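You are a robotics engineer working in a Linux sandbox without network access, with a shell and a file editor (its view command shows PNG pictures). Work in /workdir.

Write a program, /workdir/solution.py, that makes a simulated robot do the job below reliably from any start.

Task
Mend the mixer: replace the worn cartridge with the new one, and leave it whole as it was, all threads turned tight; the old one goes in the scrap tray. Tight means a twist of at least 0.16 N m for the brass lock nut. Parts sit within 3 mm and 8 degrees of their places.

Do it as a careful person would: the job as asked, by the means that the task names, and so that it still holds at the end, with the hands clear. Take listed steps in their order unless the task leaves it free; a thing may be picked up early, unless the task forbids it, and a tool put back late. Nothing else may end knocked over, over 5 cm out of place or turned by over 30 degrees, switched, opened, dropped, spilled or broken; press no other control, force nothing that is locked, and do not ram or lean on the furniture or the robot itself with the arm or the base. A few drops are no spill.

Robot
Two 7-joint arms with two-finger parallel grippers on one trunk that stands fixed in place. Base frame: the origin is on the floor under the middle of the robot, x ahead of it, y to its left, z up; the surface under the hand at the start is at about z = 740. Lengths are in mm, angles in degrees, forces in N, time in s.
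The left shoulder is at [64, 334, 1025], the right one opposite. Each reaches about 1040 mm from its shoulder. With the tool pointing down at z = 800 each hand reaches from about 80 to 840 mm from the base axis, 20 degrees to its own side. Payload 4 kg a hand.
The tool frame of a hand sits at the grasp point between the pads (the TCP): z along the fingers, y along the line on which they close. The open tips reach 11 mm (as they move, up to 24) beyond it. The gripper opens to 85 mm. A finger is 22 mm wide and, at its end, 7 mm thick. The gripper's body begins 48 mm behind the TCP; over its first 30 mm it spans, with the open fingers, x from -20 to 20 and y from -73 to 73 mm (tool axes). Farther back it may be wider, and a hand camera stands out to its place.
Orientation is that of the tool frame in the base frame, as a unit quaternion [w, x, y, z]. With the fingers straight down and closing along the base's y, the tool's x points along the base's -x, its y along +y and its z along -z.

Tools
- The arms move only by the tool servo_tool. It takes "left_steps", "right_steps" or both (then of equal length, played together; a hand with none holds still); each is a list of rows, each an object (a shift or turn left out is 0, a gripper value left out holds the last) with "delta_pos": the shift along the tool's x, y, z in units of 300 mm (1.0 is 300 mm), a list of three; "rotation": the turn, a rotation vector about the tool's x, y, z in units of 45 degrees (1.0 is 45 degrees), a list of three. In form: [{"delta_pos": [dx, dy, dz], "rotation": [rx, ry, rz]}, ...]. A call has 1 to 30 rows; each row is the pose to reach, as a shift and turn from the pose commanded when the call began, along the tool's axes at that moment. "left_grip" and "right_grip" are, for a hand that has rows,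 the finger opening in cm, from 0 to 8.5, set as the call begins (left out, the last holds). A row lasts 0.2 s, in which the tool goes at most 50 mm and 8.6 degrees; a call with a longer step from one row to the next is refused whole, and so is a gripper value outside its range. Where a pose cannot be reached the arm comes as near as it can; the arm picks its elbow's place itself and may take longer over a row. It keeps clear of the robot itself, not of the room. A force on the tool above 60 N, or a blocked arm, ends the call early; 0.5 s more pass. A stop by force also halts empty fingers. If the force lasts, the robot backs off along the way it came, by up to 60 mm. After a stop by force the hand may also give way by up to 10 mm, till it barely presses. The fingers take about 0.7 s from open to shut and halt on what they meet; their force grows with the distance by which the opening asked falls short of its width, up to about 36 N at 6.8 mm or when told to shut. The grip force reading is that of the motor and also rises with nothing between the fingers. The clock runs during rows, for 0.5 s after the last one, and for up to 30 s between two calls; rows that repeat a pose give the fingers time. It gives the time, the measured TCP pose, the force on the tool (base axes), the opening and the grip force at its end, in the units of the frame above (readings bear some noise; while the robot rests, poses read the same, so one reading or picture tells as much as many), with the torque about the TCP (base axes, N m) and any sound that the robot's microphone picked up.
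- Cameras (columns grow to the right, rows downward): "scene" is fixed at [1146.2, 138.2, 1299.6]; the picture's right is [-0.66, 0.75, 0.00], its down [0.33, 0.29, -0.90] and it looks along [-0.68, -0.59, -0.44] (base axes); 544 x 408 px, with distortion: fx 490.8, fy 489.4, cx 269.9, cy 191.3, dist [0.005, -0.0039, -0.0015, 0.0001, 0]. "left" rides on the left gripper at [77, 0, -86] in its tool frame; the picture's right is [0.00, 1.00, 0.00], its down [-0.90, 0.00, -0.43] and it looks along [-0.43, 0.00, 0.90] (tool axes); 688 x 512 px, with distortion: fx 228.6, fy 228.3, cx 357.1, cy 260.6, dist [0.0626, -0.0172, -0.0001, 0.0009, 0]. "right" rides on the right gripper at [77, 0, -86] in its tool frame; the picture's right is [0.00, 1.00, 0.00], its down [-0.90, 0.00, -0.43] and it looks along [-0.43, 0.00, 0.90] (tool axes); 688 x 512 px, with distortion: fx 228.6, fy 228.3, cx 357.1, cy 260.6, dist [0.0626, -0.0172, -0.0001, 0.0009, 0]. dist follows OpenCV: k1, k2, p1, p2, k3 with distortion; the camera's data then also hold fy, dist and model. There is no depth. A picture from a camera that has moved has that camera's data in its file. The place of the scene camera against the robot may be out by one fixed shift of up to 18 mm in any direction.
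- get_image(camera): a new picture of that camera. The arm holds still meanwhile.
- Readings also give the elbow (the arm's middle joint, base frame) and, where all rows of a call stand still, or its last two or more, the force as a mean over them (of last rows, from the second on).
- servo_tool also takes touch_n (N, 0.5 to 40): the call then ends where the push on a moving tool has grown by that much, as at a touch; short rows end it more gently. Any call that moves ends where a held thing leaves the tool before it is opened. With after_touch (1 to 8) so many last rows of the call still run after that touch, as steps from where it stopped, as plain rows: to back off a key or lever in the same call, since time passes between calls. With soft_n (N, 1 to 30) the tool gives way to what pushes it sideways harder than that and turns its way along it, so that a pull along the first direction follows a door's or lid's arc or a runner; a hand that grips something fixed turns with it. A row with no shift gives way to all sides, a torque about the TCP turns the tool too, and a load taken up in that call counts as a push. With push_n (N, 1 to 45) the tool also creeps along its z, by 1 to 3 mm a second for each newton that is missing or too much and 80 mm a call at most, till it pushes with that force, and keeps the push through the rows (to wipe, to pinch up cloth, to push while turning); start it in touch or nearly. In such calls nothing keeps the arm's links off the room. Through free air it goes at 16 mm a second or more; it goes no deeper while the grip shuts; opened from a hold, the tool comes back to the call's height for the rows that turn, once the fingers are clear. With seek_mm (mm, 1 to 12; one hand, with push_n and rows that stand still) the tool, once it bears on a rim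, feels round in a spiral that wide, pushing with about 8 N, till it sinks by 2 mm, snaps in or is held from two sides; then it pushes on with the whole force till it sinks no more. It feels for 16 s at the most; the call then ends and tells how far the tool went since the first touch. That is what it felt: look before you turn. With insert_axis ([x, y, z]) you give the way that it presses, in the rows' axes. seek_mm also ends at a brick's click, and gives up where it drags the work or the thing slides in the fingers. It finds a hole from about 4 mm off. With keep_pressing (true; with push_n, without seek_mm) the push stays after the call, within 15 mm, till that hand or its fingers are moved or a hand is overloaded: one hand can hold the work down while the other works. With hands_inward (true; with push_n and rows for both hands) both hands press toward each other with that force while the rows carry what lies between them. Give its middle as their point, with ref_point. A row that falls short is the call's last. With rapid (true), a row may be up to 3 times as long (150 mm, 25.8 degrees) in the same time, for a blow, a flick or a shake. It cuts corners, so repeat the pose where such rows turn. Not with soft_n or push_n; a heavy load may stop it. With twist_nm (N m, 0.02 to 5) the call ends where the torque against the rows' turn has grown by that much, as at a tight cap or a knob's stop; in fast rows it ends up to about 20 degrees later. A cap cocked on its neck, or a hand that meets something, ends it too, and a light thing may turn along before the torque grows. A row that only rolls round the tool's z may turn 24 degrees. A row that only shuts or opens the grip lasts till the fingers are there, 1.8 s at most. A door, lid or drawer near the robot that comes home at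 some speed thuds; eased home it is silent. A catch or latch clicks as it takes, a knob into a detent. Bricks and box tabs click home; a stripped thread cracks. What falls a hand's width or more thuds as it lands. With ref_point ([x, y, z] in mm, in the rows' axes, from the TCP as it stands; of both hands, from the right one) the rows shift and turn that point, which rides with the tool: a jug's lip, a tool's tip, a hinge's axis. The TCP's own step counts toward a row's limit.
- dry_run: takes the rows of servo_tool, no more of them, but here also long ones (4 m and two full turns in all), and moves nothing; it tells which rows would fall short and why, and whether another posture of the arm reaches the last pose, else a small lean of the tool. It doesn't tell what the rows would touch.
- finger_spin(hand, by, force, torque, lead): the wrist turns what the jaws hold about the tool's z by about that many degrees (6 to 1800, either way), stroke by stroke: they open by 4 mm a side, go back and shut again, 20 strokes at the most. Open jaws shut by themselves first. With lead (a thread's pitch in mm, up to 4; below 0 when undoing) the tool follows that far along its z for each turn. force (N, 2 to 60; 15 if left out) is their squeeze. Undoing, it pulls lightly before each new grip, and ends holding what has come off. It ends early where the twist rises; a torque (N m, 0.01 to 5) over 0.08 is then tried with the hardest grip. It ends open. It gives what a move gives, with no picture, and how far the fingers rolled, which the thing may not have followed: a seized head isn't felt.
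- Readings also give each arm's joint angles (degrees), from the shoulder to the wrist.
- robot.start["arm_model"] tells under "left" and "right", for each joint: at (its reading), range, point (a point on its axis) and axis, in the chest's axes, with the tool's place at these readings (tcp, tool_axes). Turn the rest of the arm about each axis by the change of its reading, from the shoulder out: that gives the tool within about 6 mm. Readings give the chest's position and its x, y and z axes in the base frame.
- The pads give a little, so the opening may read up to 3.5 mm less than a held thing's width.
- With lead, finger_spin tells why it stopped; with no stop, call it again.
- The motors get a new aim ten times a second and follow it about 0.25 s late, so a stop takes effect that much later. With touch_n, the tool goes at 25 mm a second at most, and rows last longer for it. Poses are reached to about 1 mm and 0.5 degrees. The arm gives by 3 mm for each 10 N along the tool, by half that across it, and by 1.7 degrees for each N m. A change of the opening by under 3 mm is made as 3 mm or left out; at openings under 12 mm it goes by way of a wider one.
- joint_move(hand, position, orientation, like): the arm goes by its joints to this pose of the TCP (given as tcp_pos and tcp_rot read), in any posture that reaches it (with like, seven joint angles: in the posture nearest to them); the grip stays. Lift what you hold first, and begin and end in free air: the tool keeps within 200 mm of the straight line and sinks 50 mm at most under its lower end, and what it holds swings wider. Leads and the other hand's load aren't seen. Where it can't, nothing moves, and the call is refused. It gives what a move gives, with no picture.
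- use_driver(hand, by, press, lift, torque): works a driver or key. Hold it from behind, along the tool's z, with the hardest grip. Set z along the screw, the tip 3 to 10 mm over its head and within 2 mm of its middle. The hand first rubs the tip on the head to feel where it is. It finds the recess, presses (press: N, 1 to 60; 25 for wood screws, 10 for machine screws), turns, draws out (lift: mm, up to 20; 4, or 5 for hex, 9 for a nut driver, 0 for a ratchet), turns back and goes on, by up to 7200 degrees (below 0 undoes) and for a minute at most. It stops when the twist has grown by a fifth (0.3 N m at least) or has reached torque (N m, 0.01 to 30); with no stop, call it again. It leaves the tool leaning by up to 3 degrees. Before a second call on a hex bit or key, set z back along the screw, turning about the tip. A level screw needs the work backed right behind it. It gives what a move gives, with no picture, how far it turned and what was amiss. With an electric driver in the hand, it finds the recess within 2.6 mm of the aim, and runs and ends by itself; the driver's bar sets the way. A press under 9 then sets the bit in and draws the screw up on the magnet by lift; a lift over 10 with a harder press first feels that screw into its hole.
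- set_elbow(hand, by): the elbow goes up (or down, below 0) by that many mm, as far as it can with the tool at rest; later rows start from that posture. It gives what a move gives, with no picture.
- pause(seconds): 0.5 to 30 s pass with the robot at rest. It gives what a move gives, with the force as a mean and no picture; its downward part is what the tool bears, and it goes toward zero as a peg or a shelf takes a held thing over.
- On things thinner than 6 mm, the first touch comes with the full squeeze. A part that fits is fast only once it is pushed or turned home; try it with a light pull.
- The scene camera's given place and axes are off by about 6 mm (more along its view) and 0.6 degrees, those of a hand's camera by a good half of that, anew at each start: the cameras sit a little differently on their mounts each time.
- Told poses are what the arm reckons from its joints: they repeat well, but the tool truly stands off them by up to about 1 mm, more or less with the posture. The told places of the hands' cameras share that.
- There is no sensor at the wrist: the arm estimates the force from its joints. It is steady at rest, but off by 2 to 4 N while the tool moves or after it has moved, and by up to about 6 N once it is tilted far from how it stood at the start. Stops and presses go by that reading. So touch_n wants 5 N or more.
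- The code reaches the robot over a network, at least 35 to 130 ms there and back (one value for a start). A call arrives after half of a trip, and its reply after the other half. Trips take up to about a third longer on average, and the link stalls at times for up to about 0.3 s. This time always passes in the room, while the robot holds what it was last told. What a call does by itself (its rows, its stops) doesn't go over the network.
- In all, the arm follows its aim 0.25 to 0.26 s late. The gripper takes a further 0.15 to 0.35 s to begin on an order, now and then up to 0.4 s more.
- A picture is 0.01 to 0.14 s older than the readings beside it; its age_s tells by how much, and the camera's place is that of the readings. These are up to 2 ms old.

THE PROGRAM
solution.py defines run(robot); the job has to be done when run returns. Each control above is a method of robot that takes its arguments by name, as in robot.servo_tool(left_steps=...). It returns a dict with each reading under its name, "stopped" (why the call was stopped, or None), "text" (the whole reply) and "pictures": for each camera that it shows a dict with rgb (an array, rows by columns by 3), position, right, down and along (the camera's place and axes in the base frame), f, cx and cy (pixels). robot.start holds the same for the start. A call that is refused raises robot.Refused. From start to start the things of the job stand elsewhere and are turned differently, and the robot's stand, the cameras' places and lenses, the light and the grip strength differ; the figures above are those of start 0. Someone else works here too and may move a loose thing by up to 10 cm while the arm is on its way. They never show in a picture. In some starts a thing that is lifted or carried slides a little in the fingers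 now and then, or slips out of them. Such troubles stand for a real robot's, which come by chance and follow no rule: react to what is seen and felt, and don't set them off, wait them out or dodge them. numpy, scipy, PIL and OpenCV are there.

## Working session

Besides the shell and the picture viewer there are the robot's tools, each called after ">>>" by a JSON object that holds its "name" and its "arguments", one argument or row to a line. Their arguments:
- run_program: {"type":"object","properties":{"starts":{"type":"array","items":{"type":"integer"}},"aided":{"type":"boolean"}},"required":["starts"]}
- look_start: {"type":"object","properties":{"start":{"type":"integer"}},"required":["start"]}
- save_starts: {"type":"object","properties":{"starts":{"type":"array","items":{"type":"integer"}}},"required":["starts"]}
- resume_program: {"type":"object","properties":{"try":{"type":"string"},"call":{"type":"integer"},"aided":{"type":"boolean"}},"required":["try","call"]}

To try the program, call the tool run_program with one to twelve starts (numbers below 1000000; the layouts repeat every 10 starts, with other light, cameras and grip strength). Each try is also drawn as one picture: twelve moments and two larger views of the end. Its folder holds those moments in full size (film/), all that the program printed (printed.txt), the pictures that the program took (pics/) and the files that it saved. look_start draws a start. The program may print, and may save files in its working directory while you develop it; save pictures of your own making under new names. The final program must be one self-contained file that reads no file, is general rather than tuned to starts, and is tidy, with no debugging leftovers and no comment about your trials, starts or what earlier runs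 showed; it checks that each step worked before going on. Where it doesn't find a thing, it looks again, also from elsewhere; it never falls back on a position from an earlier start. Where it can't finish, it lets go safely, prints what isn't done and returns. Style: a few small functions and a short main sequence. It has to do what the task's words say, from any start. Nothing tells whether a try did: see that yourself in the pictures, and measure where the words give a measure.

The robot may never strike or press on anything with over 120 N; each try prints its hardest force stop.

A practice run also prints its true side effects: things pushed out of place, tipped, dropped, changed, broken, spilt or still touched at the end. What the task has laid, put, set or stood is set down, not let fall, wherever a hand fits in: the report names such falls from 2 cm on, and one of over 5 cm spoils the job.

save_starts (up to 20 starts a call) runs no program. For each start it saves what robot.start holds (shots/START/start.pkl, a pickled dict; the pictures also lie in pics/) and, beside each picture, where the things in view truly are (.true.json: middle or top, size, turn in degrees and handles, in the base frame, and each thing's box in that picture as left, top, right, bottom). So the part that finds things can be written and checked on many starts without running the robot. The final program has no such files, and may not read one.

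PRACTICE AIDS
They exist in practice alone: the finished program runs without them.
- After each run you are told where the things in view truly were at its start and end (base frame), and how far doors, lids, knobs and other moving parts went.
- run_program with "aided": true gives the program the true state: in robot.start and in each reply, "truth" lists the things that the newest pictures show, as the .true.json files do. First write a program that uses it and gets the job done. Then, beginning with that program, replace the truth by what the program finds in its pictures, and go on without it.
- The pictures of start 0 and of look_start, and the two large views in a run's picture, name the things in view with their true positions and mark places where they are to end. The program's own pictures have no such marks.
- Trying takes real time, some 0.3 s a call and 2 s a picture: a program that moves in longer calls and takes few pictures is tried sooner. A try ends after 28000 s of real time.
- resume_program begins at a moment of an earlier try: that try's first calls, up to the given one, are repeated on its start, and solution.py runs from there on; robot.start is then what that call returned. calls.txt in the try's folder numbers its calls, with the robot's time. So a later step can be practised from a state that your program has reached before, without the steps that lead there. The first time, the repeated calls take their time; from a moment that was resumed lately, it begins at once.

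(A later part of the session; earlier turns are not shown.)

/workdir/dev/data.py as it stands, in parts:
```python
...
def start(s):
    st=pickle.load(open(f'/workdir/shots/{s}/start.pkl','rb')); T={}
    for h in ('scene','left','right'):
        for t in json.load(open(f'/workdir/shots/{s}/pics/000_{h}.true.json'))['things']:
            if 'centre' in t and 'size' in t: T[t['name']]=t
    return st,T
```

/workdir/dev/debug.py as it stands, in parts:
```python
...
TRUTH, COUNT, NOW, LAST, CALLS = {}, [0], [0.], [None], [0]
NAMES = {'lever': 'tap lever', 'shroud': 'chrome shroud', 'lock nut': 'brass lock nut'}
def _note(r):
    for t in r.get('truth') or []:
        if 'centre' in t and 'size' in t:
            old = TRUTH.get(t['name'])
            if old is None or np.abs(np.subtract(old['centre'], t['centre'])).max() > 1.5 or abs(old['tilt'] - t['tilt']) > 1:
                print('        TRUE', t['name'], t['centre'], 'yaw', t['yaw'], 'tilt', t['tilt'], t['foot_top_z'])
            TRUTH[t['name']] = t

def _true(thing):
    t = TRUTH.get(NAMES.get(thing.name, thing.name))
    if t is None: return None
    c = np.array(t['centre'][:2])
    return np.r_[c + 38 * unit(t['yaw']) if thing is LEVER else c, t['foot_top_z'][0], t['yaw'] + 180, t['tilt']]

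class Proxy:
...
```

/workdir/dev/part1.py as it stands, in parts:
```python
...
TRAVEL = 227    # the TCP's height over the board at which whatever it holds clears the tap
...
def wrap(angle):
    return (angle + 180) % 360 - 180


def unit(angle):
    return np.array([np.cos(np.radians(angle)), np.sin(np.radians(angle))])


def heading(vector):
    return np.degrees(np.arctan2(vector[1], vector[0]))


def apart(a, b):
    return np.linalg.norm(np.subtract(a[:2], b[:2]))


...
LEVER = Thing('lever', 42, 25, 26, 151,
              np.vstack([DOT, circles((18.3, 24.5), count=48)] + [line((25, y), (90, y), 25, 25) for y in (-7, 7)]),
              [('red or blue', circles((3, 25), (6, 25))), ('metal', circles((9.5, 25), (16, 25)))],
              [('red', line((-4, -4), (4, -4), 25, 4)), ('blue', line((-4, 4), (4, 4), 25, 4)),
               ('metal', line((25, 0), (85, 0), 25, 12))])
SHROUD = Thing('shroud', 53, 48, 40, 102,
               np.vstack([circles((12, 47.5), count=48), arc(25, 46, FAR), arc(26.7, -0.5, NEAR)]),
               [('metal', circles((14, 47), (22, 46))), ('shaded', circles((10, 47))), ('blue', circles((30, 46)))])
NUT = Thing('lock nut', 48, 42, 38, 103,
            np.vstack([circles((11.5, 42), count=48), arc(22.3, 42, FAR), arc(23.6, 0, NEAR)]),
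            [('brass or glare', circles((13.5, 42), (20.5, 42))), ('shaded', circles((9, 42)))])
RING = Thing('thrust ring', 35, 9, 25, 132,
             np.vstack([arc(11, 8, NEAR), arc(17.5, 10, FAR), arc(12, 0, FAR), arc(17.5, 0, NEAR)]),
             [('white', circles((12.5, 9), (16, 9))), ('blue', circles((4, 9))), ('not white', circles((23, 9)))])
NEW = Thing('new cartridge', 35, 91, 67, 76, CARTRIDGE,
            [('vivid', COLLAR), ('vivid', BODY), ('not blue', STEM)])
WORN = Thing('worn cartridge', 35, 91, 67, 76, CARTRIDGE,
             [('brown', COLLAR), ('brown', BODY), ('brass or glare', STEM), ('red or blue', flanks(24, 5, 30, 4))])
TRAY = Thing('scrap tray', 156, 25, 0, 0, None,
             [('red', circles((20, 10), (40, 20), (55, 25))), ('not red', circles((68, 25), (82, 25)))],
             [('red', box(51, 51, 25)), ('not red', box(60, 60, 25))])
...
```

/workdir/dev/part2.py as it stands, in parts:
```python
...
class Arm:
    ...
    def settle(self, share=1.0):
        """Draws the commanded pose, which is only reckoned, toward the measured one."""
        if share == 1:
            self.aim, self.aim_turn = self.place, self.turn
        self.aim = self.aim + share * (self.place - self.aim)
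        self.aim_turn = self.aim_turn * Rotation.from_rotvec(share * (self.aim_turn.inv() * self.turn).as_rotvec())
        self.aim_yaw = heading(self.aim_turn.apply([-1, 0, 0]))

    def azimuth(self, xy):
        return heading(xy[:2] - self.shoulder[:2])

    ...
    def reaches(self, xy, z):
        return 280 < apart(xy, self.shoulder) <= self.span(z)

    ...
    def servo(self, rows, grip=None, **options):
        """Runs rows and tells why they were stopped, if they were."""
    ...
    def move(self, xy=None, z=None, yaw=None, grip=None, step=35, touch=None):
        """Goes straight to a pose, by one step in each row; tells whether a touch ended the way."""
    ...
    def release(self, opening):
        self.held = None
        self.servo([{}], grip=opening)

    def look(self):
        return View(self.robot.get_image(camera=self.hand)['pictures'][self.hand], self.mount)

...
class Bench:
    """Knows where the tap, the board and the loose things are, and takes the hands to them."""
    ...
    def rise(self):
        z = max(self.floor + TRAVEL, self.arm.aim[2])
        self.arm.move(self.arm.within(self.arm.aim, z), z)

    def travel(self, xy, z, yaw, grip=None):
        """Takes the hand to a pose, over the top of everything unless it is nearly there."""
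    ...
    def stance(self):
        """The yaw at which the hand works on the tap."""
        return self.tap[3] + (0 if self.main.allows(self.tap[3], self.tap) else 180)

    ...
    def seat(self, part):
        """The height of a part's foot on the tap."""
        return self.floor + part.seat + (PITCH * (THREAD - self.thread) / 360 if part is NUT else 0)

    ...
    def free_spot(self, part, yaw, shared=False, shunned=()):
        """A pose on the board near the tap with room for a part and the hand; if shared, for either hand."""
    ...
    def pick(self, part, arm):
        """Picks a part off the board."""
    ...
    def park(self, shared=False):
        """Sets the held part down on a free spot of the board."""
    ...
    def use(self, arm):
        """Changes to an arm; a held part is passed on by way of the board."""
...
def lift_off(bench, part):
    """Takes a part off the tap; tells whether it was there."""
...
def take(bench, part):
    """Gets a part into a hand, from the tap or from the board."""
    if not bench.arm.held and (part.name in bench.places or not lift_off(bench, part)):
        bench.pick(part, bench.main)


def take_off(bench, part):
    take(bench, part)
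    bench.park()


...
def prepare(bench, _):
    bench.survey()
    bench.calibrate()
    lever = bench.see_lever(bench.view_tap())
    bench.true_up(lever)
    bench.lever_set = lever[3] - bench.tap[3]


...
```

View /tmp/m.png

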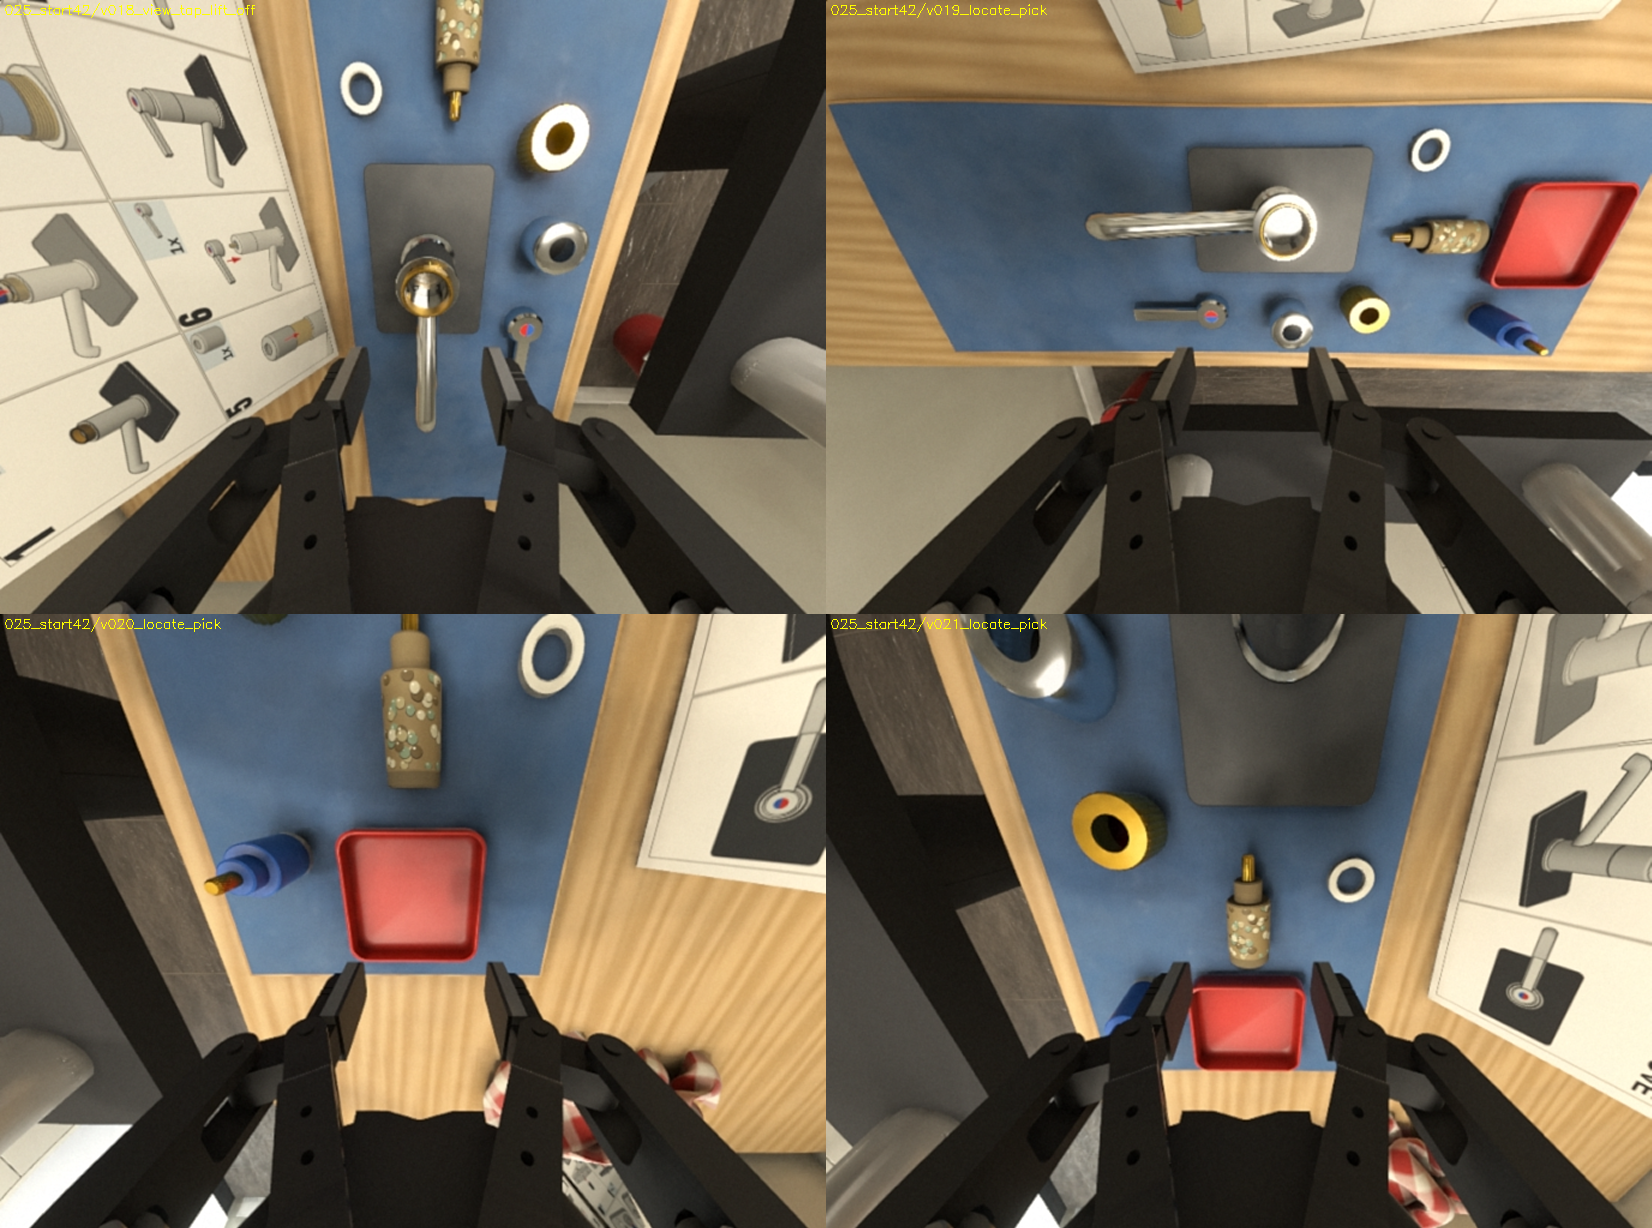

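```bash
cd /workdir/dev; cat > drop.py <<'E'

def _drop(bench, part, target, rng):
    arm = bench.arm
    mode = rng.random()
    if mode < 0.25 and apart(arm.aim, bench.tap) < 5:
        arm.move(z=rng.uniform(max(bench.seat(part) + part.hold + 15, 925), bench.floor + TRAVEL - 5))
        d, how = np.array([0, 0, 10.]), 'over tap'
    else:
        bench.rise()
        way = target[:2] - arm.aim[:2]
        arm.move(arm.aim[:2] + rng.uniform(0, 0.8) * way)
        d, how = np.r_[35 * way / np.linalg.norm(way), 0], 'on way'
    back = arm.aim_turn.inv()
    arm.held = None
    at = arm.aim.copy()
    arm.servo([{'delta_pos': (back.apply(d * k) / 300).tolist()} for k in range(1, 5)], grip=part.width + 8)
    arm.settle()
    bench.travel(at[:2] + d[:2] + 40 * unit(bench.stance()) * 0, bench.floor + TRAVEL + 40, bench.tap[3] + 90, 85)
    arm.look()
    t = TRUTH[NAMES.get(part.name, part.name)]
    uv = (np.array(t['centre'][:2]) - bench.tap[:2]) @ np.c_[unit(bench.tap[3]), unit(bench.tap[3] + 90)]
    uv0 = (at[:2] - bench.tap[:2]) @ np.c_[unit(bench.tap[3]), unit(bench.tap[3] + 90)]
    print(f"DROP {part.name:15s} {how:8s} from {uv0} z {at[2]:.0f} dir {wrap(heading(d) - bench.tap[3]):.0f} -> {uv} z {t['foot_top_z']} tilt {t['tilt']} yaw {t['yaw']}")
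    return t

def _closeups(bench, part, t, rng):
    c = np.array(t['centre'][:2])
    for k in range(2):
        z = t['foot_top_z'][1] + 50 if apart(c, bench.tap) > 150 else bench.floor + TRAVEL
        if not bench.arm.reaches(c, z): return
        yaw = bench.arm.azimuth(c) + rng.uniform(40, 320)
        bench.travel(c, z, yaw, part.width + 22)
        bench.arm.look()

def run(robot):
    _note(robot.start); robot = Proxy(robot)
    rng = np.random.default_rng(int(robot.start['pictures']['left']['rgb'].sum()))
    bench = Bench(robot)
    prepare(bench, None)
    for part in (LEVER, SHROUD, NUT, RING, WORN, NEW):
      try:
        for k in range(4):
            if part is NEW and k == 0: take(bench, part); bench.use(bench.main)
            elif not lift_off(bench, part): 
                bench.pick(part, bench.main)
            over = apart(bench.arm.aim, bench.tap) < 5
            target = (bench.places[TRAY.name] if part is WORN else bench.free_spot(part, bench.tap[3])) if over else bench.tap
            t = _drop(bench, part, target, rng)
            on_tap = apart(t['centre'], bench.tap) < 45 and t['foot_top_z'][0] > 800
            if t['tilt'] > 6 or (t['foot_top_z'][0] > 753 and not on_tap):
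                _closeups(bench, part, t, rng)
                if on_tap or t['foot_top_z'][0] > 800:
                    print('STAYS on tap'); return
                bench.places[part.name] = np.r_[t['centre'][:2], bench.floor, t['yaw'] + 180, 0]
                break
            if not on_tap: bench.places[part.name] = np.r_[_true(part)[:4], 0]
        else:
            if on_tap: take_off(bench, part)
      except Stuck as e:
        print('STUCK', e)
        if bench.arm.held: bench.park()
        bench.arm.release(80); bench.rise()
E
cat part1.py part2.py debug.py drop.py > ../solution.py; echo "raise_if = 0" >/dev/null
```

```text
(no output)
```

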